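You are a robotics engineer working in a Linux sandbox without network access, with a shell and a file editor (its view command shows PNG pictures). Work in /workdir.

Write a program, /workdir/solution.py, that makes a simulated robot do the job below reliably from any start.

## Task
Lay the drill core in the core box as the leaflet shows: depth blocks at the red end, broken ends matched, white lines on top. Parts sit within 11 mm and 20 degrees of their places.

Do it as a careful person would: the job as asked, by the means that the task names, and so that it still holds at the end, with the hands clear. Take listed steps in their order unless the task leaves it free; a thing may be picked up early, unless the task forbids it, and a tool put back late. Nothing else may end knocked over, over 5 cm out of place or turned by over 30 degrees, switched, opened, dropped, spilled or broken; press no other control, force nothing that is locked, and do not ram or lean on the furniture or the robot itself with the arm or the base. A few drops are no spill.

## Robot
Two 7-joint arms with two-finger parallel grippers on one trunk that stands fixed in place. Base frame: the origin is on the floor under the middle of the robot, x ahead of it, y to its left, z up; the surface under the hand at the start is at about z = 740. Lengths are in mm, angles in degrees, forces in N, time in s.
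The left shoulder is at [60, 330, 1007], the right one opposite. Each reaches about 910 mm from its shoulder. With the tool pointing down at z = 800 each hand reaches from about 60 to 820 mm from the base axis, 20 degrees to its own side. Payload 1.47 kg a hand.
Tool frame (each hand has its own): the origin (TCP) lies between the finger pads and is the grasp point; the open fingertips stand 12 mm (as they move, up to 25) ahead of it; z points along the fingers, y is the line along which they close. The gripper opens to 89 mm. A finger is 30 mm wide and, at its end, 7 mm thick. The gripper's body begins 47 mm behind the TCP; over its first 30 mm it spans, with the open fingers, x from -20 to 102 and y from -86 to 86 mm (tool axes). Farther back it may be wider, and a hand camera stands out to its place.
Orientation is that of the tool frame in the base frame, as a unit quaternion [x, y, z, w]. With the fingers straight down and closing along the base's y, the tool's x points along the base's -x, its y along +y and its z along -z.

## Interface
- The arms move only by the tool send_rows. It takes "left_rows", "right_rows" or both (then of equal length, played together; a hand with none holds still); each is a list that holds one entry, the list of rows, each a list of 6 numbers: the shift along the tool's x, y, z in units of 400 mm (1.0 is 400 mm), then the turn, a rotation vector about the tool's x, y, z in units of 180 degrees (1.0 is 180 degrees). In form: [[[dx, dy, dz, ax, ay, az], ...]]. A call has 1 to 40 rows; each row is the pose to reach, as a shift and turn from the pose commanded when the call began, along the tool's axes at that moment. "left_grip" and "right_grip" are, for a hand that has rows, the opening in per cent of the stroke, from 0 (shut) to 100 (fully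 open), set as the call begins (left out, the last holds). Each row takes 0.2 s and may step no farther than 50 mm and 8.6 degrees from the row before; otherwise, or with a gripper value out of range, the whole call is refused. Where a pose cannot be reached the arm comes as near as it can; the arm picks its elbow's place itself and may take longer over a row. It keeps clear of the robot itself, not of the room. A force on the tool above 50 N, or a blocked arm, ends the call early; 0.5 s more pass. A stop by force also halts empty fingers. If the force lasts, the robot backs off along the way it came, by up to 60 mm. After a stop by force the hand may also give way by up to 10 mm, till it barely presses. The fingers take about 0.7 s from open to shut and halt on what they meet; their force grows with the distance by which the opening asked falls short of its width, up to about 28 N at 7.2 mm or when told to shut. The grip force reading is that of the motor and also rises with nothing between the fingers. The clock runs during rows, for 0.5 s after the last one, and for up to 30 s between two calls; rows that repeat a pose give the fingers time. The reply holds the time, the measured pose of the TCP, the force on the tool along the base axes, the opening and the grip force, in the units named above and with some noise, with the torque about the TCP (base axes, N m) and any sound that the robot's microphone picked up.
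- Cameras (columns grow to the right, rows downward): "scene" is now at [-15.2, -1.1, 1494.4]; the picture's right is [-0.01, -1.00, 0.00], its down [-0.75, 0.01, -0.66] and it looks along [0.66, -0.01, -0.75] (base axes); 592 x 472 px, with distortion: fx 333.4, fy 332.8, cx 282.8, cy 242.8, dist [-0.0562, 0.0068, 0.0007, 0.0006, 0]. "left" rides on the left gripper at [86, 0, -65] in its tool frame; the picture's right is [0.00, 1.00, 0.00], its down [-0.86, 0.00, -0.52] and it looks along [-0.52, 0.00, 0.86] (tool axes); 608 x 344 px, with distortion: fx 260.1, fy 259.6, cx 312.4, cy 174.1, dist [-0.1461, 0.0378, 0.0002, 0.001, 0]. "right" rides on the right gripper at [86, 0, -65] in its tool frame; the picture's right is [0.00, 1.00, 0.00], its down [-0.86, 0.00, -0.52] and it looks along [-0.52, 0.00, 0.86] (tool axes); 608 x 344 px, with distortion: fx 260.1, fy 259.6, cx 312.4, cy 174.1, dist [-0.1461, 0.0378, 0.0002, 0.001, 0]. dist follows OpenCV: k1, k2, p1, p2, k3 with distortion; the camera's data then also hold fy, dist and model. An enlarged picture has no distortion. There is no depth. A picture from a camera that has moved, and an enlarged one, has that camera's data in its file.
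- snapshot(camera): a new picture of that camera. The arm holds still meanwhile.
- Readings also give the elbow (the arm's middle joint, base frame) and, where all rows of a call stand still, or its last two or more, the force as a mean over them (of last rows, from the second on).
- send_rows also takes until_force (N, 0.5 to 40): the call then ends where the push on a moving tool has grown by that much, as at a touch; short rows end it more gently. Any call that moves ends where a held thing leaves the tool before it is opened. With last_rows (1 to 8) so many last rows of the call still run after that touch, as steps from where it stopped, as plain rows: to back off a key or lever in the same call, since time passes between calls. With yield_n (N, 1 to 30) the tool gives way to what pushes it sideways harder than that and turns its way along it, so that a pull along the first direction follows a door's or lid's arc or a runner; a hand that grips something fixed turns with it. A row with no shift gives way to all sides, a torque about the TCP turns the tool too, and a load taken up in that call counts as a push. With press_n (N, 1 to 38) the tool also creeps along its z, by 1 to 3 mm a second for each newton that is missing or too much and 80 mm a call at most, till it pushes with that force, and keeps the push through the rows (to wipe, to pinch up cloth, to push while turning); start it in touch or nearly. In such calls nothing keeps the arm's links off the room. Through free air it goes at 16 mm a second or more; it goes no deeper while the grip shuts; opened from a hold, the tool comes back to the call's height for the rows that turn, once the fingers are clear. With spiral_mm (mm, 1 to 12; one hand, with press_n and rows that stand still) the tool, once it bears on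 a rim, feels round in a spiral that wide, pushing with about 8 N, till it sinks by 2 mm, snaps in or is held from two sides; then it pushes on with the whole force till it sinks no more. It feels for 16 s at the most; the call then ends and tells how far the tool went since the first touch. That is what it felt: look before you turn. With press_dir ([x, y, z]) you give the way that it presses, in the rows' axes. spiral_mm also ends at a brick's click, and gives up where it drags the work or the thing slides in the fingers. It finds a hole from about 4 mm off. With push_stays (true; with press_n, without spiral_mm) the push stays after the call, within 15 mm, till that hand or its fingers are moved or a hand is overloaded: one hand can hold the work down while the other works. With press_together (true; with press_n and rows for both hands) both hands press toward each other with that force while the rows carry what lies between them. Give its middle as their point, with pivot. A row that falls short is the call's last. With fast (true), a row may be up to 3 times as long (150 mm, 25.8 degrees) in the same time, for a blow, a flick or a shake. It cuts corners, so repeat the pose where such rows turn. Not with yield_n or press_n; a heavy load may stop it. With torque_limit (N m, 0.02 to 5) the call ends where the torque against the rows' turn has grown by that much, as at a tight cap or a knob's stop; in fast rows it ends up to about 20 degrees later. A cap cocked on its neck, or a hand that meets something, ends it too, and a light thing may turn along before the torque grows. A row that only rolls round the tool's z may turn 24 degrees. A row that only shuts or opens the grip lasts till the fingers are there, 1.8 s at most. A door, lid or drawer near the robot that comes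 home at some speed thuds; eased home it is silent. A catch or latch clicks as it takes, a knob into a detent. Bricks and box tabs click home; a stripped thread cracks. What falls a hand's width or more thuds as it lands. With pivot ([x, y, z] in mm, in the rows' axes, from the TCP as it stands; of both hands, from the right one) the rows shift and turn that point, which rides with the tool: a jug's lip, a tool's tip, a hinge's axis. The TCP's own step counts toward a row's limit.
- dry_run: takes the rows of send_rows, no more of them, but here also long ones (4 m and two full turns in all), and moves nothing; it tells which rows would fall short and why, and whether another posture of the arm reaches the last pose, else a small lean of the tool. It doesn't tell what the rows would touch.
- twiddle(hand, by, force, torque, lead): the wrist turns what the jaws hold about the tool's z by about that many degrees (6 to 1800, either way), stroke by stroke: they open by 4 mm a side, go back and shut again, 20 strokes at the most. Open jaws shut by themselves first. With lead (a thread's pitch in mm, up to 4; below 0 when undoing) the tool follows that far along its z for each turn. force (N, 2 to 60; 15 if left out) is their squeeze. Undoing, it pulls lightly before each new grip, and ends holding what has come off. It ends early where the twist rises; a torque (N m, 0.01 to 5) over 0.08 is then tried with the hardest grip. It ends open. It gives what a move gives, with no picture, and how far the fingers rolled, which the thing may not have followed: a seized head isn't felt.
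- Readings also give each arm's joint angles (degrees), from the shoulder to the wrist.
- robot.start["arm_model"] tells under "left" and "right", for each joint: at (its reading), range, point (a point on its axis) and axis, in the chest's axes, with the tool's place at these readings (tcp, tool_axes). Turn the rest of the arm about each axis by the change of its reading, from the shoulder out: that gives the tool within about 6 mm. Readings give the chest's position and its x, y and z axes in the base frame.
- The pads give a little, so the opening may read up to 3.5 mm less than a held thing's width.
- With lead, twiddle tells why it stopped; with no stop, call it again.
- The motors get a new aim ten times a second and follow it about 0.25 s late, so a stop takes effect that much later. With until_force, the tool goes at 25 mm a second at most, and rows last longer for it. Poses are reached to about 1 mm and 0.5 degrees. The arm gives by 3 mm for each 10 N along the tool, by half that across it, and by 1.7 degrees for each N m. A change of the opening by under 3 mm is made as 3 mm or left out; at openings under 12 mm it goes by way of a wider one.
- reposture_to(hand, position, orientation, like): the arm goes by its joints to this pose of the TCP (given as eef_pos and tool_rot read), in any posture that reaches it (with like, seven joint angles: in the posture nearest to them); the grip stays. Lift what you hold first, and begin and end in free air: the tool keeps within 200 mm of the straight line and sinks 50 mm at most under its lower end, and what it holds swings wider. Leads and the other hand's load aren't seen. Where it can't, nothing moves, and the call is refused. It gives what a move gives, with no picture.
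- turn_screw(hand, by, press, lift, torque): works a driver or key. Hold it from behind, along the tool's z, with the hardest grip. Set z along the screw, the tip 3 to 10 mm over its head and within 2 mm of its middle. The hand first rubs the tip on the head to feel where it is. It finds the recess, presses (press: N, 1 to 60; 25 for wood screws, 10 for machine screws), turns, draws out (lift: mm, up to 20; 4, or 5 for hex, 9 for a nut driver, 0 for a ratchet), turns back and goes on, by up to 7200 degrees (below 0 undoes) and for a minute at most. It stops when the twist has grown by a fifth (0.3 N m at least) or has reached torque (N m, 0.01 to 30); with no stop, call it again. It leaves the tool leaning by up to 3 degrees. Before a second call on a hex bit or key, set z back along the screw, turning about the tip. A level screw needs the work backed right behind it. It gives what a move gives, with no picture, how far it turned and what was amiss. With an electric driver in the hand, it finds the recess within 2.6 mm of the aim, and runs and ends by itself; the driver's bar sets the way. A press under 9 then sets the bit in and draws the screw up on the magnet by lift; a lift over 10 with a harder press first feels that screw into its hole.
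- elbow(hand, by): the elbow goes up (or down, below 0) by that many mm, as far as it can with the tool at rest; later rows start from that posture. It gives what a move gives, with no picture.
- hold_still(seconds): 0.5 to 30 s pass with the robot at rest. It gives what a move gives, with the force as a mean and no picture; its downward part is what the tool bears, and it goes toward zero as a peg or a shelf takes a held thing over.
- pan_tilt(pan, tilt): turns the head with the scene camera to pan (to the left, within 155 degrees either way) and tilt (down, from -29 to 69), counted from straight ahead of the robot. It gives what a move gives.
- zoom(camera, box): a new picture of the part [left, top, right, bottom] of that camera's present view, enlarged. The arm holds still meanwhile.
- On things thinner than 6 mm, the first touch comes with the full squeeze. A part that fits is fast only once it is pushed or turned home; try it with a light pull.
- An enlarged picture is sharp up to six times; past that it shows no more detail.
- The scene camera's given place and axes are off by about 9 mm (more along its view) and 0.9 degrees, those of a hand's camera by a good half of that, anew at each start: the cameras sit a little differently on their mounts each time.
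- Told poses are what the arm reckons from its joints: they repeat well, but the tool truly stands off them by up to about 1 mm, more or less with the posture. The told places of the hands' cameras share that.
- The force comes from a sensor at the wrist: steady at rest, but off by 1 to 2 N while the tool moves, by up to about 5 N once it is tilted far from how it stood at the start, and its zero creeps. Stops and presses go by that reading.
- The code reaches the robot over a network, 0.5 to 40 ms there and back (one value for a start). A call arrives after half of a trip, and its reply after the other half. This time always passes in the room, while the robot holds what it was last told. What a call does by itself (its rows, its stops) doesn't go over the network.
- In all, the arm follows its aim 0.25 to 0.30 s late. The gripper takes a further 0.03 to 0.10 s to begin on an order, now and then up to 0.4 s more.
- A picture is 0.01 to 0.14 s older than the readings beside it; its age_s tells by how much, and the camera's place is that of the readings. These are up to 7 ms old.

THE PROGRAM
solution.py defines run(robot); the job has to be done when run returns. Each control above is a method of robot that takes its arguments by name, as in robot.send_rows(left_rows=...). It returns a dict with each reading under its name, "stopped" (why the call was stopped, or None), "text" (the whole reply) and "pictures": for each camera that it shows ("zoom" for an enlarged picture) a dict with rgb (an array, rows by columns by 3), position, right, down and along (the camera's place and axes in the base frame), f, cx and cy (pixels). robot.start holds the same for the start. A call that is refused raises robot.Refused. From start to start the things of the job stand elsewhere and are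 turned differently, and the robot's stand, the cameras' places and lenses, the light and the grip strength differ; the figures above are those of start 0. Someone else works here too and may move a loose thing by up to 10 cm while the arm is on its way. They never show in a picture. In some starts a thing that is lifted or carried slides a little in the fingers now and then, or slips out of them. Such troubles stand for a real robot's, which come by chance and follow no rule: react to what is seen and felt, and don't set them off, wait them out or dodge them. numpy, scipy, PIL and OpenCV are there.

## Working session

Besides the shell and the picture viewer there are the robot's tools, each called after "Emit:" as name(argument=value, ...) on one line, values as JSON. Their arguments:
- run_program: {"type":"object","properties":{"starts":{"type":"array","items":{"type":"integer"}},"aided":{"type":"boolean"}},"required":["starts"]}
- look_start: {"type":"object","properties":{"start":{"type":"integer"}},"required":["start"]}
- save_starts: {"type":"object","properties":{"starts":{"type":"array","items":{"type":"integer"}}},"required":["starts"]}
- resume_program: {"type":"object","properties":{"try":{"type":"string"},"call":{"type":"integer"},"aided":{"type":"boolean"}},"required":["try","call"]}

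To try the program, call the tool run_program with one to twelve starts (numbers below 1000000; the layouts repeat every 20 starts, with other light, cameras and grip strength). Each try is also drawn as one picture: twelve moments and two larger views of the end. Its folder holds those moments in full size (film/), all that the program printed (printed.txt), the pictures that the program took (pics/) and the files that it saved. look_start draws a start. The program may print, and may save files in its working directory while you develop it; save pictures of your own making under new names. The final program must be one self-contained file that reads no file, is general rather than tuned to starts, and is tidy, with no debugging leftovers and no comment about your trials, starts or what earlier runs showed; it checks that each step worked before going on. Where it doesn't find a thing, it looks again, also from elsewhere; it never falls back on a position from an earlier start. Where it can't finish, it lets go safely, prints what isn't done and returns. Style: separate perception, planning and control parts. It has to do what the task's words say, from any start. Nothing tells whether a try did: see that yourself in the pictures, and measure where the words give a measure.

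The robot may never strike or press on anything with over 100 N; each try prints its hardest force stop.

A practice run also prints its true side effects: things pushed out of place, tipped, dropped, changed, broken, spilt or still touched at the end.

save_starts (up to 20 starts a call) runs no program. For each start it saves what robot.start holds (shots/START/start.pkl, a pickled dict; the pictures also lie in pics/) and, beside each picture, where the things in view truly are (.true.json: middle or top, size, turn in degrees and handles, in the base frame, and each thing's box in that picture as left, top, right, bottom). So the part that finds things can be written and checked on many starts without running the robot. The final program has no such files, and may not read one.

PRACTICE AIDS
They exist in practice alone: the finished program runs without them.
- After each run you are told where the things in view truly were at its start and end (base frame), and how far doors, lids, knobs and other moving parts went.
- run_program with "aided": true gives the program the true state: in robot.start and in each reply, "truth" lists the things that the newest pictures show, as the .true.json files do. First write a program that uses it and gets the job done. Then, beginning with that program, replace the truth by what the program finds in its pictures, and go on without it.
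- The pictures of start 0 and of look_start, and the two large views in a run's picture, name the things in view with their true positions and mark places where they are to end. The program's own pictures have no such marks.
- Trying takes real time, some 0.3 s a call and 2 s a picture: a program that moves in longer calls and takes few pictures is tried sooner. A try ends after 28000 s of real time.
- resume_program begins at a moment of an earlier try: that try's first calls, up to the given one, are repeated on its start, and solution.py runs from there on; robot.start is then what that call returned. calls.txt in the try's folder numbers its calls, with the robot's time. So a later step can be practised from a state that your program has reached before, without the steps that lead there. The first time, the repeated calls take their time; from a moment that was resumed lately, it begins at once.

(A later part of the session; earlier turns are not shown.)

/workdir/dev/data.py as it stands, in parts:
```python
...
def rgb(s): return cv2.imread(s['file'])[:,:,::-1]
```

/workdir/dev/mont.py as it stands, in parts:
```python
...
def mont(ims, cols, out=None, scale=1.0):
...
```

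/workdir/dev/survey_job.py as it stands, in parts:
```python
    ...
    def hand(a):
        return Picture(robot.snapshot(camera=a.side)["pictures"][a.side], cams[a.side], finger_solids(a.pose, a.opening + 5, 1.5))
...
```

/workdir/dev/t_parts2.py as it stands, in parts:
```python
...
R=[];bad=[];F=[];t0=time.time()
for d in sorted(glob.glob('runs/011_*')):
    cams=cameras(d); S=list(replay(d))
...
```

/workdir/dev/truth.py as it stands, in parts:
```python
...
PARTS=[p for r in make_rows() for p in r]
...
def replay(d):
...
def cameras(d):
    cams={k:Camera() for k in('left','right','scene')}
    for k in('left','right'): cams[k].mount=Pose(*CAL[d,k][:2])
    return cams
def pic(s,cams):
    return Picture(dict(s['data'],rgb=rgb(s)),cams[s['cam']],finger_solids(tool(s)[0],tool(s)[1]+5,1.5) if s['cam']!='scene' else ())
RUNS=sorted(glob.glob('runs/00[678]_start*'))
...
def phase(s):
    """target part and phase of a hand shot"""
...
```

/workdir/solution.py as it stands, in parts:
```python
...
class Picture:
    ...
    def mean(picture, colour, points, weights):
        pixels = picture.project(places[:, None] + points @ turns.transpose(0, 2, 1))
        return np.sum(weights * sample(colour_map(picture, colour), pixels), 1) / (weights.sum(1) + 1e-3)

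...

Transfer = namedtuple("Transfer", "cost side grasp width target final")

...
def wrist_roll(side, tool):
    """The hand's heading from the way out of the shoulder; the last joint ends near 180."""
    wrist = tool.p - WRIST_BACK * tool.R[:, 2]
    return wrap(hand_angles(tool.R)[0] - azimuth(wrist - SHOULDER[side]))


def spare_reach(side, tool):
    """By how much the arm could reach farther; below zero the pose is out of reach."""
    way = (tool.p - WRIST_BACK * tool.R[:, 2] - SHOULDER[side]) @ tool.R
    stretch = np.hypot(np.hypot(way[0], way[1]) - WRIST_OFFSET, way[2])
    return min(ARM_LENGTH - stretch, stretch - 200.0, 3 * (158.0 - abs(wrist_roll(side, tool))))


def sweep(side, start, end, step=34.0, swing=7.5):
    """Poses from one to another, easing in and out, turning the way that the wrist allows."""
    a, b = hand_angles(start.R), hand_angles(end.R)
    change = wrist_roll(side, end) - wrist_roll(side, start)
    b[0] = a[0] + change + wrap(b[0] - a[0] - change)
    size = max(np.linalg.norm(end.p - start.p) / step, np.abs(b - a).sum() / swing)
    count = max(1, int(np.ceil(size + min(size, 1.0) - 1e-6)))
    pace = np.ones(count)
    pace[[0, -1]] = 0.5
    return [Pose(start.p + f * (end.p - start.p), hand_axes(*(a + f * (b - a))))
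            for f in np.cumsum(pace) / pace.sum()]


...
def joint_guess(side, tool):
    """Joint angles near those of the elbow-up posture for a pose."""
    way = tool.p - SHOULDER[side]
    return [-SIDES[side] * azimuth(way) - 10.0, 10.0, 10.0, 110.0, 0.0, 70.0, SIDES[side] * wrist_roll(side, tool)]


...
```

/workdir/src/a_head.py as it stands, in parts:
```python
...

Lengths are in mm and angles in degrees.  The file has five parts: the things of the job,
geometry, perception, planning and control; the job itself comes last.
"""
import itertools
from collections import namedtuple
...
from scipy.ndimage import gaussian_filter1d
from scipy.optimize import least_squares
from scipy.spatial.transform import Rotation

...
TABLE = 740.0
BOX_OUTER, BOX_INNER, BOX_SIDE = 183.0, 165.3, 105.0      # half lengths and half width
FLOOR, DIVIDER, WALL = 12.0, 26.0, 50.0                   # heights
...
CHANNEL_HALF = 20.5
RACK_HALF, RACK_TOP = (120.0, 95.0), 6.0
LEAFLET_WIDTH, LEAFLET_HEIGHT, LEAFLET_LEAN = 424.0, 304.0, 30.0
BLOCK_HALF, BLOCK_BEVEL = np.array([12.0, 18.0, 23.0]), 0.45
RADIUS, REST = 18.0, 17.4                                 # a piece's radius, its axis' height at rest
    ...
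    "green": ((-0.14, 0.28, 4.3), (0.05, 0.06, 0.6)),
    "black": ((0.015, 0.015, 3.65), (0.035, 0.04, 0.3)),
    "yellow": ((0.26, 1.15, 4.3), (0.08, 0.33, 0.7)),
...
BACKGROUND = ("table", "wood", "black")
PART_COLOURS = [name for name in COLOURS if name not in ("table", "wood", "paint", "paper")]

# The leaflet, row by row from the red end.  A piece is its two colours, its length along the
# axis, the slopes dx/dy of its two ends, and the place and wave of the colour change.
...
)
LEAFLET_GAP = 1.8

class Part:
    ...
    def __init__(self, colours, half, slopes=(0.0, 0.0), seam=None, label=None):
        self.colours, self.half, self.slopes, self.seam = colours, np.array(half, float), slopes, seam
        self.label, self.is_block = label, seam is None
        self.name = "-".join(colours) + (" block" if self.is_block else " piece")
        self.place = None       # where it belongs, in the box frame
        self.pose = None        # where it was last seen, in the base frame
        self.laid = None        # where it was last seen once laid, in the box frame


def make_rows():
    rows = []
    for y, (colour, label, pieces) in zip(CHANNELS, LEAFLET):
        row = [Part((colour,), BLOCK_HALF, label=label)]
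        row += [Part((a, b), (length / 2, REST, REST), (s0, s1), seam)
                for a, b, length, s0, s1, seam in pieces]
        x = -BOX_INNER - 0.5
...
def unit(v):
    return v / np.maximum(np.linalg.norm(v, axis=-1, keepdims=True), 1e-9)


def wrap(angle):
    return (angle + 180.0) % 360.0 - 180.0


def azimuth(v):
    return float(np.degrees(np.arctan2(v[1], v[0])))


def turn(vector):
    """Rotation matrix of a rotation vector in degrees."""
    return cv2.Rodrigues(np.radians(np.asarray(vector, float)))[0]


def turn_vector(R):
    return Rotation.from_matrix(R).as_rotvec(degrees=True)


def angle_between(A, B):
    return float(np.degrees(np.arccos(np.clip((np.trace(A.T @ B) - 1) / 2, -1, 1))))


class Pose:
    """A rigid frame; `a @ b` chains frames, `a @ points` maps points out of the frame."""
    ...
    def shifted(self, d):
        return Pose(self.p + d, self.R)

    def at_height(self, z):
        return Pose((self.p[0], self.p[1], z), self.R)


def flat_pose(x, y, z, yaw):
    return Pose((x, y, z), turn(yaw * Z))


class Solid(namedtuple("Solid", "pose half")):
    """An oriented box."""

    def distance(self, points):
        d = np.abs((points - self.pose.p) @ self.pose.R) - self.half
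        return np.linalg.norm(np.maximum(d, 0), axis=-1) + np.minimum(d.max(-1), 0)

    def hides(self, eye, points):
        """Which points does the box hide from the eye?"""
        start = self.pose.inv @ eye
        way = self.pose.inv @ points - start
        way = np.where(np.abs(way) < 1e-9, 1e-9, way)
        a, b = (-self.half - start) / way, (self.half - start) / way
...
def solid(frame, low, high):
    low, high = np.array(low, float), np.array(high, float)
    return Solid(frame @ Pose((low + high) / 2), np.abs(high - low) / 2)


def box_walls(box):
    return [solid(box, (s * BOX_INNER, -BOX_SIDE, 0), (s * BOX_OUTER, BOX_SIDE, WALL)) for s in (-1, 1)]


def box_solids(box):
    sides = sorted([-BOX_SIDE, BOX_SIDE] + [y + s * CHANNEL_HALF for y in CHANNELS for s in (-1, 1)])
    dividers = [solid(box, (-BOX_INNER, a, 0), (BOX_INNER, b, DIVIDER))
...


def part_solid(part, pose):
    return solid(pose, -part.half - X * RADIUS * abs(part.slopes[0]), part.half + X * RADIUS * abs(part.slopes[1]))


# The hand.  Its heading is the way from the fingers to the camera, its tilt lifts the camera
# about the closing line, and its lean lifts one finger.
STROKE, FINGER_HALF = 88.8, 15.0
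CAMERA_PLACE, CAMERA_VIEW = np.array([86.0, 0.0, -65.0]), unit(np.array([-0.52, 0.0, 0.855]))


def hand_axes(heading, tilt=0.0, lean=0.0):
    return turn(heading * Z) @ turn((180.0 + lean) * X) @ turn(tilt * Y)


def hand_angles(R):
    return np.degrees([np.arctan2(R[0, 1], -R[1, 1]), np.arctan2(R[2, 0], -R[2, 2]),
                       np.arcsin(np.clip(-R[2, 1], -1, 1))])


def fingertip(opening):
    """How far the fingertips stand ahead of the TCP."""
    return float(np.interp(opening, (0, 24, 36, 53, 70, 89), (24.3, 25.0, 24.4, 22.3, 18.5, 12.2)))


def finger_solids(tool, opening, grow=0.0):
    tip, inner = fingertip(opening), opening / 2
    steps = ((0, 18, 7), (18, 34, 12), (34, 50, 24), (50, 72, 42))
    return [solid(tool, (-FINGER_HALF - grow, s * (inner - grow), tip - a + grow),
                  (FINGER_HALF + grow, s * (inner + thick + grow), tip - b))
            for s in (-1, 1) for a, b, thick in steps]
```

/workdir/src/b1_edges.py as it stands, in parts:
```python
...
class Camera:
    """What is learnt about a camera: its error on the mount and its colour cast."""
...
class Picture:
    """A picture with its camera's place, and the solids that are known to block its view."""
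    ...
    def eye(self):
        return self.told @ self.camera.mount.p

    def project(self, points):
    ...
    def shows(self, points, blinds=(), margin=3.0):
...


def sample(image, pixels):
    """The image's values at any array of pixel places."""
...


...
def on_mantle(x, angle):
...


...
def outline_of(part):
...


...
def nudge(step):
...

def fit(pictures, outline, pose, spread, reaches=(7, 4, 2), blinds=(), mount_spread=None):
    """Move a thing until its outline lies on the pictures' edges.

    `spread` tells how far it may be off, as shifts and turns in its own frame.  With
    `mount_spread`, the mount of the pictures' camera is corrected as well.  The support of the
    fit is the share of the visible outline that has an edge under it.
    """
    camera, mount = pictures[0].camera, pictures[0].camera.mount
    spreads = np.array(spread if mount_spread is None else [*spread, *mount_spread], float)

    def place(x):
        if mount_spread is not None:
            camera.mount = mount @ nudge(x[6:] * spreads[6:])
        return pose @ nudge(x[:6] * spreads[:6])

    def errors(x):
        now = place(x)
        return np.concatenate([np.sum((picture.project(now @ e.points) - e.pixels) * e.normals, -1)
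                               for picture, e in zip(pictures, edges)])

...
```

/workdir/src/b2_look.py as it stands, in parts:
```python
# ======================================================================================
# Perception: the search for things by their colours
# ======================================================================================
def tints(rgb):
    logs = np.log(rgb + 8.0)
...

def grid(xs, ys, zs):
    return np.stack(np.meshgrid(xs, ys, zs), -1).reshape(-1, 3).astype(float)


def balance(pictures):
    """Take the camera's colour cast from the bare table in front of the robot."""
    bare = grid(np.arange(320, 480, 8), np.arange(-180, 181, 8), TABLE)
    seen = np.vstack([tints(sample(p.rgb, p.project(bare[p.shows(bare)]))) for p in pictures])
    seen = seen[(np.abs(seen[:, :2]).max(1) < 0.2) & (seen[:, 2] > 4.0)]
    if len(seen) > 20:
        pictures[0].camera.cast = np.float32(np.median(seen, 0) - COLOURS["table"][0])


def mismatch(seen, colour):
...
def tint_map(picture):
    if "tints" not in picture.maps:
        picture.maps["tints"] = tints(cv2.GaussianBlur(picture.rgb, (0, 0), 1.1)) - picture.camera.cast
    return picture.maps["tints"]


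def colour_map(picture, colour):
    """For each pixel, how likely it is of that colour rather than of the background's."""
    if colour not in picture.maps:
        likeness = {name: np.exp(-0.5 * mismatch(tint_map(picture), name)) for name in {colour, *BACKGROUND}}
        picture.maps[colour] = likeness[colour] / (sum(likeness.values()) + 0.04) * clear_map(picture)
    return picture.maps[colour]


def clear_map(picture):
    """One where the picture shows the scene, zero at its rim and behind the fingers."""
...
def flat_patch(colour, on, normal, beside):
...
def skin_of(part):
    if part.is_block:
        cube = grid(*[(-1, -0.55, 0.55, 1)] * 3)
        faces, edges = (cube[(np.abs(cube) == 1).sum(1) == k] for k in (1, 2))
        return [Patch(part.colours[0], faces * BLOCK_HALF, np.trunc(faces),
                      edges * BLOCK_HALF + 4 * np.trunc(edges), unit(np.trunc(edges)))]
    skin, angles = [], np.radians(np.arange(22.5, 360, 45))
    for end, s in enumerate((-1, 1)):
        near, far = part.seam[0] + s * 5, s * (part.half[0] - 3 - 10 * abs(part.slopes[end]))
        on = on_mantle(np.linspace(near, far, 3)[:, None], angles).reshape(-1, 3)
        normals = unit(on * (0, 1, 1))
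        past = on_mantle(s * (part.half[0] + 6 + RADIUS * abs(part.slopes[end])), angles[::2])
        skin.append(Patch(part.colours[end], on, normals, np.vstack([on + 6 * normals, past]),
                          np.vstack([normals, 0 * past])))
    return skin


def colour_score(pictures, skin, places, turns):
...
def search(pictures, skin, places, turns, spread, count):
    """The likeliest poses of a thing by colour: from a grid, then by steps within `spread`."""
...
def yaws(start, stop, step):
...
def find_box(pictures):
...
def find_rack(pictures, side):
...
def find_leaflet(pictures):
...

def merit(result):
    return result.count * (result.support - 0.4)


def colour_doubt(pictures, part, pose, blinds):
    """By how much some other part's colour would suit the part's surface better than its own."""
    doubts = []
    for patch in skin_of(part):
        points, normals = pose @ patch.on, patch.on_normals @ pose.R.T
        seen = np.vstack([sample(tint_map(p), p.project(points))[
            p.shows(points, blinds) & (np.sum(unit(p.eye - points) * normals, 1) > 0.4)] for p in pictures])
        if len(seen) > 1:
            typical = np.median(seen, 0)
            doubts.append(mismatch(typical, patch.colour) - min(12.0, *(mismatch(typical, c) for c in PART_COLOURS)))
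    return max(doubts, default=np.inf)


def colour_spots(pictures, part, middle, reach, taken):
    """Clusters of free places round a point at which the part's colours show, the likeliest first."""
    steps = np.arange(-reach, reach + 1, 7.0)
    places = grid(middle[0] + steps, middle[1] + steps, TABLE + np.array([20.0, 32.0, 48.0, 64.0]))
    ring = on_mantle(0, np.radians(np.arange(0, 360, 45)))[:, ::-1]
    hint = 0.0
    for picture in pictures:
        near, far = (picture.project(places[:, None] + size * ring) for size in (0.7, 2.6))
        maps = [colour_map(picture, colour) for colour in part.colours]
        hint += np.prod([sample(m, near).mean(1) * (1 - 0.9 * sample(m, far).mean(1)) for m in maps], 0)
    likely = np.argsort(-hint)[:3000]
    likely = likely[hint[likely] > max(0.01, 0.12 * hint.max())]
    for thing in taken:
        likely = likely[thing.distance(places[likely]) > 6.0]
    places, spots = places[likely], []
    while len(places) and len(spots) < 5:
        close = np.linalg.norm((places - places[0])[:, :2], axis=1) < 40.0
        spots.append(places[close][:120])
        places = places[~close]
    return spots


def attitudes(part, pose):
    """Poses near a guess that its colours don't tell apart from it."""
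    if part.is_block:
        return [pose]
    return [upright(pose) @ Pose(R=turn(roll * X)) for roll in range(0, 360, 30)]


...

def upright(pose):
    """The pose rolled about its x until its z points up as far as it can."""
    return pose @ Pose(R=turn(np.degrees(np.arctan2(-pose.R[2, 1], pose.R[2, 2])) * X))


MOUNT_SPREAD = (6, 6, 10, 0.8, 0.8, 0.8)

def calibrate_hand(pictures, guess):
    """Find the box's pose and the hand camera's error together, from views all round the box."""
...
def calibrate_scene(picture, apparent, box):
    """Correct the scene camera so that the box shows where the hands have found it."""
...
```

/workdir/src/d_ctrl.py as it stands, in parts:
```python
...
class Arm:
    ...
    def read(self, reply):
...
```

View /workdir/v/a.png

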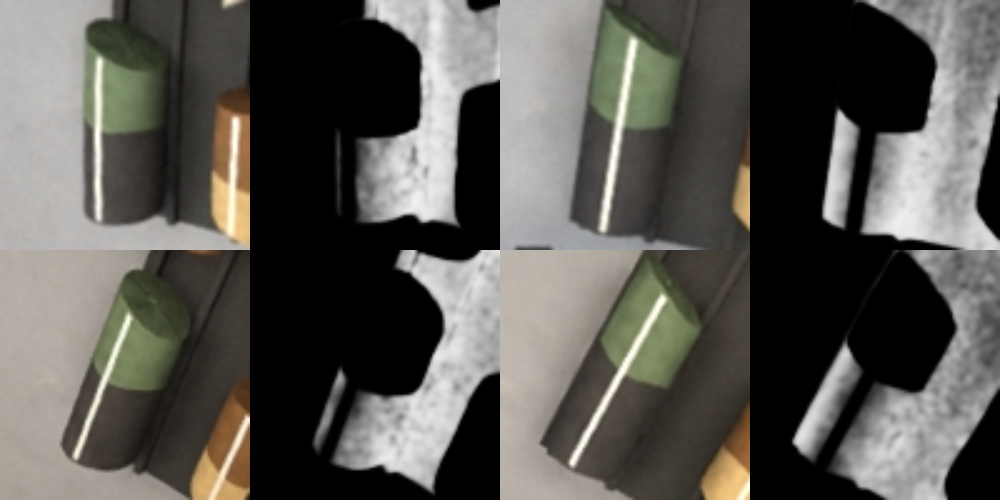

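```bash
cd /workdir && python - <<'EOF'
s=open('src/a_head.py').read()
s=s.replace('"black": ((0.015, 0.015, 3.65), (0.035, 0.04, 0.3))','"black": ((0.02, 0.02, 3.75), (0.033, 0.038, 0.33))')
open('src/a_head.py','w').write(s)
s=open('src/b2_look.py').read()
s=s.replace('''    if "tints" not in picture.maps:
        picture.maps["tints"] = tints(cv2.GaussianBlur(picture.rgb, (0, 0), 1.1)) - picture.camera.cast
    return picture.maps["tints"]
''','''    """The picture's tints with the white lines taken out; these get a colour map of their own."""
    if "tints" not in picture.maps:
        smooth = cv2.GaussianBlur(picture.rgb, (0, 0), 0.9)
        plain = cv2.morphologyEx(smooth, cv2.MORPH_OPEN, cv2.getStructuringElement(cv2.MORPH_ELLIPSE, (7, 7)))
        lines = cv2.dilate(np.clip((smooth - plain).min(-1) / 30 - 0.2, 0, 1), np.ones((3, 3)))
        picture.maps["line"] = 0.3 + 0.7 * cv2.GaussianBlur(lines, (0, 0), 1.5)
        picture.maps["tints"] = tints(plain) - picture.camera.cast
    return picture.maps["tints"]
''')
s=s.replace('''    if colour not in picture.maps:
        likeness = {name: np.exp(-0.5 * mismatch(tint_map(picture), name)) for name in {colour, *BACKGROUND}}
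        picture.maps[colour] = likeness[colour] / (sum(likeness.values()) + 0.04) * clear_map(picture)
    return picture.maps[colour]''','''    seen = tint_map(picture)
    if colour not in picture.maps:
        likeness = {name: np.exp(-0.5 * mismatch(seen, name)) for name in {colour, *BACKGROUND}}
        picture.maps[colour] = likeness[colour] / (sum(likeness.values()) + 0.04) * clear_map(picture)
    return picture.maps[colour]''')
s=s.replace('''        picture.maps["line"] = 0.3 + 0.7 * cv2.GaussianBlur(lines, (0, 0), 1.5)''','''        picture.maps["line"] = (0.3 + 0.7 * cv2.GaussianBlur(lines, (0, 0), 1.5)) * clear_map(picture)''')
s=s.replace('''                          np.vstack([normals, 0 * past])))
    return skin
''','''                          np.vstack([normals, 0 * past])))
    stripe = on_mantle(np.linspace(-1, 1, 8) * (part.half[0] - 4), 0.0)
    return skin + [flat_patch("line", stripe, Z, stripe[:0])]
''')
s=s.replace("    for patch in skin_of(part):\n        points, normals","    for patch in skin_of(part)[:len(part.colours)]:\n        points, normals")
open('src/b2_look.py','w').write(s)
EOF
python dev/t_dbg.py | awk 'NR<7 || /true fit/{print; n=0} /true fit/{k=NR} k>1 && NR>k && NR<k+6{print}'; python dev/t_parts2.py
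```

```text
green-black piece true fit 0.7643308636881007 250 [-0.06  0.29  1.66] 1.4210639 [0.77]
 spot [-14.  22.  24.] 120
     0.79 [0. 0. 1.] [ 0.  1. -2.] 0.76
     0.6 [-0. 14.  1.] [-1.  4. 24.] 0.31
     0.6 [-3. 11.  8.] [-1.  7. 14.] 0.4
     0.56 [-55.   8.  -3.] [ -6.   1. 165.] 0.39
green-black piece true fit 0.8002863564450146 249 [-0.44 -0.3   1.24] 0.0 [0.76]
 spot [-37.  14.  -4.] 120
     0.76 [-0.  2.  1.] [ 0.  4. -1.] 0.8
     0.75 [ 2. -1. -1.] [ 0. -3.  0.] 0.8
     0.64 [-12.   4.  23.] [ 0. 18. -1.] 0.78
     0.57 [-0. 11.  0.] [-1.  3. 21.] 0.34
202.53139209747314
60 [  0.    -0.13   0.07   1.6    0.77   0.86 225.65   0.29] [ 0.    0.85  1.03  0.6   0.43  0.06 29.42  0.7 ] [  0.69 136.     0.  ] [  0.96 277.     2.6 ]
15 [  1.    -0.05  -0.29   0.78   1.15   0.82 131.87   0.  ] [ 0.    0.89  1.06  1.09  1.14  0.09 23.03  0.  ] [ 0.57 88.    0.  ] [  0.96 156.     0.  ]
17 [(0.71, 4.610000133514404, 'yellow block'), (0.64, 4.380000114440918, 'yellow block'), (0.62, 3.7200000286102295, 'cream-green piece'), (0.61, 4.579999923706055, 'yellow block'), (0.61, 3.950000047683716, 'white block'), (0.6, 0.0, 'white block'), (0.59, 0.0, 'blue block'), (0.58, 0.0, 'white block')]
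```

```bash
cd /workdir && cat > dev/t_label.py <<'EOF'
from truth import *
FACE=np.stack(np.broadcast_arrays(np.arange(-10,10.1,.5)[:,None],np.arange(-17,17.1,.5)[None],BLOCK_HALF[2]),-1)
def template(text,scale=1.0,th=7):
    im=np.zeros((123,207),np.float32)
    (w,h),_=cv2.getTextSize(text,cv2.FONT_HERSHEY_SIMPLEX,2.6*scale,th)
    cv2.putText(im,text,((207-w)//2+2,(123+h)//2-2),cv2.FONT_HERSHEY_SIMPLEX,2.6*scale,1.0,th)
    return cv2.GaussianBlur(cv2.resize(im,(69,41),interpolation=cv2.INTER_AREA),(0,0),1.2)
ims=[];R=[]
for d in sorted(glob.glob('runs/011_*'))+RUNS[::2]:
    cams=cameras(d)
    for s in replay(d):
        if s['cam']=='scene': continue
        for p in PARTS[::5]:
            T=s['poses'][p]
            if p not in s['seen'] or s['tilt'][p]>1: continue
            P=pic(s,cams)
            if np.linalg.norm(T.p-P.eye)>400 or not P.shows(T@FACE[::20,::34].reshape(-1,3)).all() or unit(P.eye-T@(23*Z))[2]<.4: continue
            if '011' not in d and phase(s)[0] is not p: continue
            f=fit([P],outline_of(p),T,(3,3,2,1,1,3),(5,3,2),box_solids(s['box']))
            if f.support<.55: continue
            im=sample(P.rgb.max(-1),P.project(f.pose@FACE)); t=template(p.label)
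            ink=cv2.GaussianBlur(-im,(0,0),1.0)
            sc=[cv2.matchTemplate(i,t[5:-5,3:-3],cv2.TM_CCOEFF_NORMED).max() for i in(ink,np.ascontiguousarray(ink[::-1,::-1]))]
            R.append(sc+[im[8:-8,4:-4].std()/im.mean()])
            if len(R)%9==0: ims.append(cv2.resize(np.hstack([cv2.normalize(im,None,0,255,32),255-255*t]).astype(np.uint8),None,fx=2,fy=2))
R=np.array(R); print(len(R),R.mean(0),R.min(0),R.max(0),np.sort(R[:,0]-R[:,1])[:6])
mont(ims[:12],4,'v/a.png')
EOF
python dev/t_label.py
```

```text
154 [0.7  0.31 0.25] [0.35 0.07 0.08] [0.84 0.44 0.5 ] [0.19 0.19 0.2  0.21 0.22 0.22]
```

View /workdir/v/a.png

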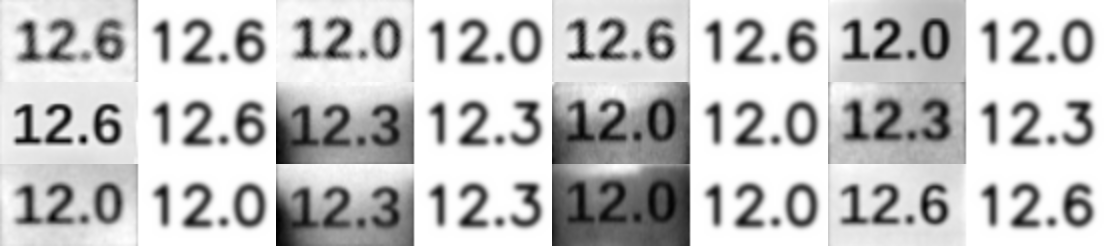

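```bash
cd /workdir && python - <<'EOF'
s=open('src/a_head.py').read()
s=s.replace('''from scipy.optimize import least_squares
''','')
s=s.replace('''Lengths are in mm and angles in degrees.  The file has five parts: the things of the job,
geometry, perception, planning and control; the job itself comes last.''','''Lengths are in mm and angles in degrees.  The parts of this file: the things of the job,
geometry, perception, planning, control, and the job that ties them together.''')
s=s.replace("RACK_HALF, RACK_TOP = (120.0, 95.0), 6.0","RACK_HALF, RACK_TOP, RACK_RIDGE = (120.0, 95.0), 6.0, 10.0")
a=s.index('# The leaflet, row by row'); b=s.index('LEAFLET_GAP =')
s=s[:a]+'''# The leaflet, row by row from the red end: the block's colour and label, then the pieces.
# A piece is its two colours, its length along the axis, the slopes dx/dy of its two ends,
# and the place and wave of the colour change.
LEAFLET = (
    ("yellow", "12.0", (("brown", "tan", 63.6, 0.00, 0.44, (5.3, 1.2, 0.0)),
                        ("tan", "red", 87.6, 0.44, -0.25, (-7.1, 0.7, -1.0)),
                        ("red", "cream", 70.4, -0.25, 0.64, (-3.6, -0.4, -1.1)),
                        ("cream", "brown", 73.7, 0.64, 0.00, (4.1, -1.1, -0.2)))),
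    ("blue", "12.3", (("brown", "grey", 82.7, 0.00, -0.53, (-6.5, -0.7, 0.9)),
                      ("grey", "tan", 57.4, -0.53, 0.21, (-2.9, 0.4, 1.1)),
                      ("tan", "green", 90.4, 0.21, -0.36, (5.5, 1.1, 0.3)),
                      ("green", "red", 64.8, -0.36, 0.00, (5.1, 0.9, -0.7)))),
    ("white", "12.6", (("red", "grey", 68.6, 0.00, 0.31, (-2.9, -0.1, -1.1)),
                       ("grey", "cream", 78.3, 0.31, -0.62, (4.7, -1.0, -0.4)),
                       ("cream", "green", 60.7, -0.62, 0.49, (5.1, -1.0, 0.7)),
                       ("green", "black", 87.8, 0.49, 0.00, (-7.0, 0.0, 1.2)))),
)
'''+s[b:]
s=s.replace('''        self.place = None       # where it belongs, in the box frame
        self.pose = None        # where it was last seen, in the base frame
        self.laid = None        # where it was last seen once laid, in the box frame
''','''        self.place = None       # where it belongs, in the box frame
        self.pose = None        # where it was last seen, in the base frame
        self.laid = None        # the same in the box frame, while it lies near its place

    @property
    def faces(self):
        """The sides that it can rest on or be gripped by: (normal, distance from the middle)."""
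        if self.is_block:
            return [(s * axis, half) for axis, half in zip(np.eye(3), self.half) for s in (1, -1)]
        return [(turn(roll * X) @ Z, REST) for roll in range(0, 360, 30)]
''')
s=s.replace('''def flat_pose(x, y, z, yaw):
    return Pose((x, y, z), turn(yaw * Z))
''','''def flat_pose(x, y, z, yaw):
    return Pose((x, y, z), turn(yaw * Z))


def near(a, b, distance, angle):
    return np.linalg.norm(a.p - b.p) < distance and angle_between(a.R, b.R) < angle


def upright(pose):
    """The pose rolled about its x until its z points up as far as it can."""
    return pose @ Pose(R=turn(np.degrees(np.arctan2(-pose.R[2, 1], pose.R[2, 2])) * X))


def grid(xs, ys, zs):
    return np.stack(np.meshgrid(xs, ys, zs), -1).reshape(-1, 3).astype(float)
''')
s=s.replace('''def part_solid(part, pose):
    return solid(pose, -part.half - X * RADIUS * abs(part.slopes[0]), part.half + X * RADIUS * abs(part.slopes[1]))
''','''def part_solid(part, pose):
    low, high = (part.half + X * RADIUS * abs(slope) for slope in part.slopes)
    return solid(pose if part.is_block else upright(pose), -low, high)


def leaflet_solid(leaflet):
    half = LEAFLET_WIDTH / 2
    return solid(leaflet @ Pose(R=turn(LEAFLET_LEAN * Y)), (0, -half, 0), (130, half, LEAFLET_HEIGHT))


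class World:
    """What is known about the things on the table."""

    def __init__(self):
        self.rows = make_rows()
        self.parts = [part for row in self.rows for part in row]
        self.box = self.leaflet = None
        self.racks = []

    def obstacles(self, but=None):
        solids = box_solids(self.box) if self.box else []
        solids += [leaflet_solid(self.leaflet)] if self.leaflet else []
        solids += [solid(rack, (-RACK_HALF[0], -RACK_HALF[1], 0), (*RACK_HALF, RACK_RIDGE)) for rack in self.racks]
        return solids + [part_solid(part, part.pose) for part in self.parts if part is not but and part.pose]

    def ground(self, point):
        """The height of the floor of the box, of a rack or of the table under a point."""
        floors = [(self.box, (BOX_INNER, BOX_SIDE), FLOOR)] + [(rack, RACK_HALF, RACK_TOP) for rack in self.racks]
        return TABLE + max(height * (np.abs(frame.inv @ point)[:2] < half).all() for frame, half, height in floors)

    def note_part(self, part, pose):
        part.pose = pose
        in_place = pose and near(pose, self.box @ part.place, 15.0, 25.0)
        part.laid = self.box.inv @ pose if in_place else None

    def note_box(self, pose):
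        self.box = flat_pose(*pose.p[:2], TABLE, pose.yaw)
        for part in self.parts:
            if part.laid:
                part.pose = self.box @ part.laid
''')
open('src/a_head.py','w').write(s)

s=open('src/b1_edges.py').read()
s=s.replace('''def fit(pictures, outline, pose, spread, reaches=(7, 4, 2), blinds=(), mount_spread=None):''','''def fit(pictures, outline, pose, spread, reaches, blinds=(), mount_spread=None, axes=None):''')
s=s.replace('''    `spread` tells how far it may be off, as shifts and turns in its own frame.  With
    `mount_spread`, the mount of the pictures' camera is corrected as well.  The support of the
    fit is the share of the visible outline that has an edge under it.''','''    `spread` tells how far it may be off, as shifts and turns along `axes` (else its own).  With
    `mount_spread`, the mount of the pictures' camera is corrected as well.  The support of the
    fit is the share of the visible outline that has an edge under it.''')
s=s.replace('''    spreads = np.array(spread if mount_spread is None else [*spread, *mount_spread], float)
''','''    spreads = np.array(spread if mount_spread is None else [*spread, *mount_spread], float)
    frame = pose if axes is None else Pose(pose.p, axes)
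    thing = frame.inv @ pose
''')
s=s.replace("return pose @ nudge(x[:6] * spreads[:6])","return frame @ nudge(x[:6] * spreads[:6]) @ thing")
s+='''def merit(result):
    return result.count * (result.support - 0.4)


'''
open('src/b1_edges.py','w').write(s)

s=open('src/b2_look.py').read()
def cut(s,a,b): i=s.index(a); return s[:i]+s[s.index(b,i):]
s=cut(s,'def grid(','def balance'); s=cut(s,'def merit(','def colour_doubt'); s=cut(s,'def upright(','MOUNT_SPREAD =')
a=s.index('def attitudes'); b=s.index('MOUNT_SPREAD =')
s=s[:a]+'''def rolls(part, pose):
    """The poses of a piece that its colours don't tell apart, the nearest first."""
    angles = [0] if part.is_block else sorted(range(-150, 181, 30), key=abs)
    return [pose @ Pose(R=turn(angle * X)) for angle in angles]


def find_part(pictures, world, part, middle, reach, least_support=0.55):
    """The fit of a part in any attitude, up to `reach` from a point of the table, or None."""
    def checked(start):
        result = fit(pictures, outline_of(part), start, (6, 6, 6, 12, 8, 10), (10, 6, 3, 2), blinds)
        plausible = (result.count > 25 and all(thing.distance(result.pose.p) > 3.0 for thing in taken)
                     and colours_match(pictures, part, result.pose, blinds))
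        return result if plausible else result._replace(support=0.0)

    if part.is_block:
        turns = np.vstack([yaws(0, 180, 20) @ turn(90 * axis) for axis in (0 * Z, X, Y)])
    else:
        turns = np.vstack([yaws(0, 360, 20), [turn(90 * Y), turn(-90 * Y)]])
    fits, taken = [], world.obstacles(but=part)
    for places in colour_spots(pictures, part, middle, reach, taken):
        blinds = nearby(taken, places[0])
        guesses = search(pictures, skin_of(part), places, turns, (4, 4, 4, 5, 5, 8), 10)
        starts = [pose if part.is_block else upright(pose) for score, pose in guesses
                  if score > max(0.15, 0.6 * guesses[0][0])]
        for first in sorted(map(checked, starts), key=lambda result: -result.support)[:3]:
            if first.support > 0.2:
                fits += [checked(start) for start in rolls(part, first.pose)]
        if any(result.support > 0.8 and result.count > 60 for result in fits):
            break
    best = max(fits, key=merit, default=None)
    if best is None or best.support < least_support:
        return None
    return best._replace(pose=read_label(pictures, part, best.pose, nearby(taken, best.pose.p)))


def nearby(solids, point):
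    return [s for s in solids if s.distance(point) < 110.0]


LABEL_FACE = grid(np.arange(-10, 10.1, 0.5), np.arange(-17, 17.1, 0.5), BLOCK_HALF[2]).reshape(69, 41, 3).swapaxes(0, 1)


def label_print(text):
    canvas, font = np.zeros((123, 207), np.float32), (cv2.FONT_HERSHEY_SIMPLEX, 2.45)
    (width, height), _ = cv2.getTextSize(text, *font, 7)
    cv2.putText(canvas, text, ((207 - width) // 2 + 2, (123 + height) // 2 - 2), *font, 1.0, 7)
    return cv2.GaussianBlur(cv2.resize(canvas, (69, 41), interpolation=cv2.INTER_AREA), (0, 0), 1.2)[5:-5, 3:-3]


def read_label(pictures, part, pose, blinds):
    """Of a block's four poses with the same outline, the one that has its label the right way."""
    def agreement(option):
        score = 0.03 * option.R[2, 2] + (0.03 * np.trace(part.pose.R.T @ option.R) if part.pose else 0.0)
        for picture in pictures:
            face = option @ LABEL_FACE
            if (unit(picture.eye - face[20, 34]) @ option.R[:, 2] > 0.3
                    and picture.shows(face[8:-8:4, 4:-4:4], blinds).mean() > 0.85):
                seen = cv2.GaussianBlur(sample(picture.rgb.max(-1), picture.project(face)), (0, 0), 1.0)
                ink = cv2.morphologyEx(seen, cv2.MORPH_BLACKHAT, np.ones((13, 13)))
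                score += cv2.matchTemplate(ink, label_print(part.label), cv2.TM_CCOEFF_NORMED).max() - 0.45
        return score

    if not part.is_block:
        return pose
    return max((pose @ Pose(R=turn(180 * axis)) for axis in (0 * Z, X, Y, Z)), key=agreement)


'''+s[b:]
a=s.index('def colour_doubt'); b=s.index('def colour_spots')
s=s[:a]+'''def colours_match(pictures, part, pose, blinds):
    """Do the part's colours suit its visible surface about as well as any other part's?"""
    doubts = []
    for patch in skin_of(part)[:len(part.colours)]:
        points, normals = pose @ patch.on, patch.on_normals @ pose.R.T
        seen = np.vstack([sample(tint_map(p), p.project(points))[
            p.shows(points, blinds) & (np.sum(unit(p.eye - points) * normals, 1) > 0.4)] for p in pictures])
        if len(seen) > 1:
            typical = np.median(seen, 0)
            doubts.append(mismatch(typical, patch.colour) - min(12.0, *(mismatch(typical, c) for c in PART_COLOURS)))
    return max(doubts, default=np.inf) < 6.0


'''+s[b:]
a=s.index('MOUNT_SPREAD =')
cal=s[a:]; s=s[:a]
open('src/b2_look.py','w').write(s)
open('src/b3_track.py','w').write('''# ======================================================================================
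# Perception: calibration, and a closer look at things whose pose is roughly known
# ======================================================================================
'''+cal.rstrip()+'''


def track_box(picture, world, load=()):
    """The box's pose if it is about where it was, else None."""
    blinds = box_walls(world.box) + [part_solid(p, p.pose) for p in world.parts if p.pose] + list(load)
    result = fit([picture], box_outline, world.box, (2, 2, 1.5, 0.2, 0.2, 0.7), (10, 6, 3, 2), blinds)
    return result.pose if result.support > 0.5 else None


def track(pictures, part, starts, spread, axes, blinds):
    """The best fit of a part from some starting poses; None if it is at none of them."""
    fits = []
    for start in starts:
        result = fit(pictures, outline_of(part), start, spread, (8, 5, 3, 2), blinds, axes=axes)
        if result.count > 20 and result.support > 0.55 and colours_match(pictures, part, result.pose, blinds):
            fits.append(result)
            if result.support > 0.78:
                break
    return max(fits, key=merit).pose if fits else None


def levelled(part, pose):
    """The pose laid flat on a face, and its height then; None unless it nearly lies so."""
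    normal, height = max(part.faces, key=lambda face: face[0] @ pose.R[2])
    error = np.degrees(np.cross(pose.R @ normal, Z))
    return (Pose(pose.p, turn(error) @ pose.R), height) if np.linalg.norm(error) < 7.0 else None


def track_lying(pictures, world, part):
    """The pose of a part that lies about where it was, else None."""
    pose, flat, roll = part.pose, levelled(part, part.pose), 1.0 if part.is_block else 8.0
    if flat and abs(pose.p[2] - world.ground(pose.p) - flat[1]) < 4.5:
        pose, spread = flat[0].at_height(world.ground(pose.p) + flat[1]), (5, 5, 0.8, roll, 1, 5)
    else:
        spread = (4, 4, 3, 8, 6, 6)
    axes = np.eye(3) if part.is_block else upright(pose).R
    starts = [pose.shifted(axes @ step) for step in (0 * X, 4 * X, -4 * X, 4 * Y, -4 * Y)] + rolls(part, pose)[1:3]
    blinds = nearby(world.obstacles(but=part), pose.p)
    pose = track(pictures, part, starts, spread, axes, blinds)
    if pose is None:
        return None
    flat = levelled(part, pose)
    return read_label(pictures, part, flat[0] if flat else pose, blinds)


def track_held(picture, part, tool, grasp):
    """The tool's pose in the frame of the part that it holds; None if the part isn't made out."""
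    pose, line = tool @ grasp.inv, tool.R[:, 1]
    along = tool.R[:, 0] if part.is_block else pose.R[:, 0]
    axes = np.stack([along, line, np.cross(along, line)], 1)
    starts = [Pose(pose.p - slide * Z, turn(pitch * line) @ pose.R)
              for pitch in (0, 15, -15, 30, -30) for slide in (0, 5, 11, 17, 23)]
    starts[2:2] = rolls(part, pose)[1:5]
    seen = track([picture], part, starts, (3, 0.7, 4, 1 if part.is_block else 8, 4, 1), axes, ())
    if seen is None:
        return None
    return Pose(seen.p, pose.R if angle_between(seen.R, pose.R) < 6.0 else seen.R).inv @ tool


''')
EOF
cat > src/c_plan.py <<'EOF'
# ======================================================================================
# Planning: reach, clearance and paths
# ======================================================================================
SIDES = {"left": 1, "right": -1}
SHOULDER = {"left": np.array([60.0, 330.0, 1007.0]), "right": np.array([60.0, -330.0, 1007.0])}
WRIST_BACK, WRIST_OFFSET, ARM_LENGTH = 246.8, 76.0, 638.0
HOVER = 68.0            # from a resting place up to where the hand looks and travels


def surface_points(solids, spacing):
    points = []
    for s in solids:
        cube = grid(*[np.linspace(-1, 1, int(2 * half / spacing) + 2) for half in s.half])
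        points.append(s.pose @ (cube[np.abs(cube).max(-1) == 1] * s.half))
    return np.vstack(points)


HAND_BODY = surface_points([solid(Pose(), (-20, -62, -47), (20, 62, -77)),
                            solid(Pose(), (62, -22, -47), (104, 22, -90)),
                            solid(Pose(), (-42, -62, -77), (42, 62, -150)),
                            solid(Pose(), (-55, -55, -150), (55, 55, -290))], 20.0)


@functools.cache
def finger_points(opening):
    return surface_points(finger_solids(Pose(), opening), 8.0)


def clearance(points, obstacles, enough=30.0):
    """The least distance of some points from the table and the obstacles, up to `enough`."""
    low, high = points.min(0), points.max(0)
    middle, size = (low + high) / 2, np.linalg.norm(high - low) / 2
    least = min(enough, low[2] - TABLE)
    for s in obstacles:
        if least > 0 and s.distance(middle) - size < least:
            least = min(least, s.distance(points).min())
    return least


def wrist_roll(side, tool):
    """The hand's heading from the way out of the shoulder; the last joint ends near 180."""
    wrist = tool.p - WRIST_BACK * tool.R[:, 2]
    return wrap(hand_angles(tool.R)[0] - azimuth(wrist - SHOULDER[side]))


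def spare_reach(side, tool):
    """By how much the arm could reach farther; below zero the pose is out of reach."""
    way = (tool.p - WRIST_BACK * tool.R[:, 2] - SHOULDER[side]) @ tool.R
    stretch = np.hypot(np.hypot(way[0], way[1]) - WRIST_OFFSET, way[2])
    return min(ARM_LENGTH - stretch, stretch - 200.0, 3 * (158.0 - abs(wrist_roll(side, tool))))


def joint_guess(side, tool):
    """Joint angles near those of the elbow-up posture for a pose."""
    swing = -SIDES[side] * azimuth(tool.p - SHOULDER[side]) - 10.0
    return [swing, 10.0, 10.0, 110.0, 0.0, 70.0, float(SIDES[side] * wrist_roll(side, tool))]


def above(tool, height=HOVER):
    """The tool drawn up from a thing, square to its closing line."""
    line = tool.R[:, 1]
    return tool.shifted(height * unit(Z - line[2] * line))


def sweep(side, start, end, step=34.0, swing=7.5):
    """Poses from one to another, easing in and out, turning the way that the wrist allows."""
    a, b = hand_angles(start.R), hand_angles(end.R)
    change = wrist_roll(side, end) - wrist_roll(side, start)
    b[0] = a[0] + change + wrap(b[0] - a[0] - change)
    size = max(np.linalg.norm(end.p - start.p) / step, np.abs(b - a).sum() / swing)
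    pace = np.ones(max(1, int(np.ceil(size + min(size, 1.0) - 1e-6))))
    pace[[0, -1]] = 0.5
    return [Pose(start.p + f * (end.p - start.p), hand_axes(*(a + f * (b - a))))
            for f in np.cumsum(pace) / pace.sum()]


def plan_path(world, side, start, end, opening, load=()):
    """A way through free air that stays in reach; `load` holds solids in the tool's frame."""
    def margin(poses):
        return min(min(spare_reach(side, pose) + 2.0, clearance(pose @ HAND_BODY, obstacles, 15.0) - 15.0,
                       clearance(pose @ lowest, obstacles, 6.0) - 6.0) for pose in poses)

    obstacles, lowest = world.obstacles(), np.vstack([finger_points(round(opening))[::3],
                                                      *(surface_points([s], 15.0) for s in load)])
    level = max(start.p[2], end.p[2])
    turning = np.array([520.0, SIDES[side] * 250.0, level + 20.0])
    routes = ([], [Pose(start.p, end.R)], [Pose(end.p, start.R)],
              *([start.at_height(level + rise), end.at_height(level + rise)] for rise in (0.0, 45.0)),
              [Pose(turning, start.R), Pose(turning, end.R)])
    wanted, options = margin([start, end]) - 1.0, []
    for route in routes:
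        stops = [start, *route, end]
        path = [pose for a, b in zip(stops, stops[1:]) for pose in sweep(side, a, b)]
        options.append((margin(path), path))
        if options[-1][0] >= wanted:
            break
    return max(options, key=lambda option: option[0])[1]


def ready_pose(side):
    return Pose((520.0, SIDES[side] * 420.0, 980.0), hand_axes(0.0))


def park_pose(side):
    return Pose((440.0, SIDES[side] * 610.0, 900.0), hand_axes(0.0))


def view_pose(point, heading, tilt, distance):
    """The tool's pose from which the hand's camera looks at a point of the table."""
    R = hand_axes(heading, tilt)
    return Pose(np.array([point[0], point[1], TABLE + 25.0]) - R @ (CAMERA_PLACE + distance * CAMERA_VIEW), R)


def box_views(side, box):
    s = SIDES[side]
    return [view_pose(box.p + (-20, s * aside, 0), s * heading, tilt, distance) for aside, heading, tilt, distance
            in ((0, 90, 0, 250), (0, 0, 20, 270), (60, -90, 31, 270), (140, -90, 0, 220))]


def side_views(side):
    s = SIDES[side]
    return [view_pose(point, -s * 90, 20, 280) for point in ((700, s * 345), (530, s * 370))]


def close_views(world, side, point):
    """Up to two poses from which a hand sees a point of the table from different sides."""
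    def baseline(pose):
        return np.linalg.norm(pose @ CAMERA_PLACE - first @ CAMERA_PLACE)

    obstacles, target = world.obstacles(), np.array([point[0], point[1], TABLE + 60.0])
    poses = [view_pose(point, heading, tilt, 230) for tilt in (25, 5, 45, 65) for heading in (-90, 90, -45, 45, 0)]
    poses = [pose for pose in poses if spare_reach(side, pose) > 10 and clearance(pose @ HAND_BODY, obstacles) > 25
             and not (world.leaflet and leaflet_solid(world.leaflet).hides(pose @ CAMERA_PLACE, target))]
    if len(poses) < 2:
        return poses
    first = poses[0]
    return [first, max(poses[1:], key=lambda pose: min(baseline(pose), 150.0) - 0.3 * angle_between(pose.R, first.R))]


# ======================================================================================
# Planning: grasps and where to take a part
# ======================================================================================
# A grasp is the tool's pose in the part's frame.  The hand comes down `aside` of it.
Grasp = namedtuple("Grasp", "cost pose width opening aside")
Transfer = namedtuple("Transfer", "cost side grasp target final")

# (cost, the hand's tilt, how far the fingertips reach past the part's middle)
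PIECE_HOLDS = ((0, 0, 4), (10, 10, 4), (20, 20, 4), (28, 28, 4), (30, 0, 1.5), (40, 10, 1.5), (24, 20, 10),
               (32, 30, 10), (45, 45, 12), (60, 60, 12), (40, -15, 8), (55, -30, 10))
BLOCK_HOLDS = (*((tilt, tilt, 2) for tilt in range(0, 61, 10)), (55, 50, 8), (65, 60, 8), (50, -30, 2), (55, -30, 8))
# (cost, room between the open fingers and the part, how far the hand stands aside)
APPROACHES = ((0, 22, 0), (15, 10, 0), (45, 22, 8), (45, 22, -8), (90, 22, 17), (90, 22, -17))
ROOM_TO_RELEASE = 8.0


def closing_lines(part, up):
    """The nearly level lines along which a part can be gripped, in its frame: (cost, line, width)."""
    lines = [(abs(normal @ up) * 60, normal, 2 * half) for normal, half in part.faces if abs(normal @ up) < 0.55]
    if not part.is_block and abs(up[0]) < 0.7 and min(cost for cost, _, _ in lines) > 3:
        lines += [(20, s * unit(np.cross(X, up)), 2 * REST) for s in (1, -1)]
    return lines


def grasps(part, pose):
    """The grasps on a part that lies at a pose, the plainest first."""
    found, up = [], pose.R[2]
    shifts, holds = ((0, 6, -6), BLOCK_HOLDS) if part.is_block else ((0, 14, -14), PIECE_HOLDS)
    for line_cost, line, width in closing_lines(part, up):
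        across = np.roll(line, 1) if part.is_block else X
        down = min((s * axis for axis in (across, np.cross(across, line)) for s in (1, -1)), key=up.dot)
        forward = np.cross(line, down)
        for (hold_cost, tilt, depth), shift in itertools.product(holds, shifts):
            R = np.stack([forward, line, down], 1) @ turn(tilt * Y)
            slope, bite = np.tan(np.radians(max(abs(tilt), 1))), depth + (10 if part.is_block else 1)
            back = np.sign(tilt) * (min(bite / slope, 2 * FINGER_HALF / np.hypot(1, slope)) - bite * slope) / 2
            corner = depth * down + (shift - back) * forward
            tool = Pose(corner - R @ (-FINGER_HALF * np.sign(tilt), 0, fingertip(width)), R)
            found += [Grasp(line_cost + hold_cost + 2 * abs(shift) + cost, tool, width, width + room, aside)
                      for cost, room, aside in APPROACHES]
    return sorted(found, key=lambda grasp: grasp.cost)


def approach(pose, grasp):
    return pose @ grasp.pose @ Pose(grasp.aside * Y)


def stance_cost(side, tool, opening, obstacles, sink=0.0):
    """What it costs to stand the hand here and above here; infinite if it can't be done."""
    if abs(tool.R[2, 1]) > 0.56 or not -0.58 < tool.R[2, 0] < 0.91 or tool.R[2, 2] > 0:
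        return np.inf
    spare = min(spare_reach(side, tool), spare_reach(side, above(tool)))
    if spare < 0:
        return np.inf
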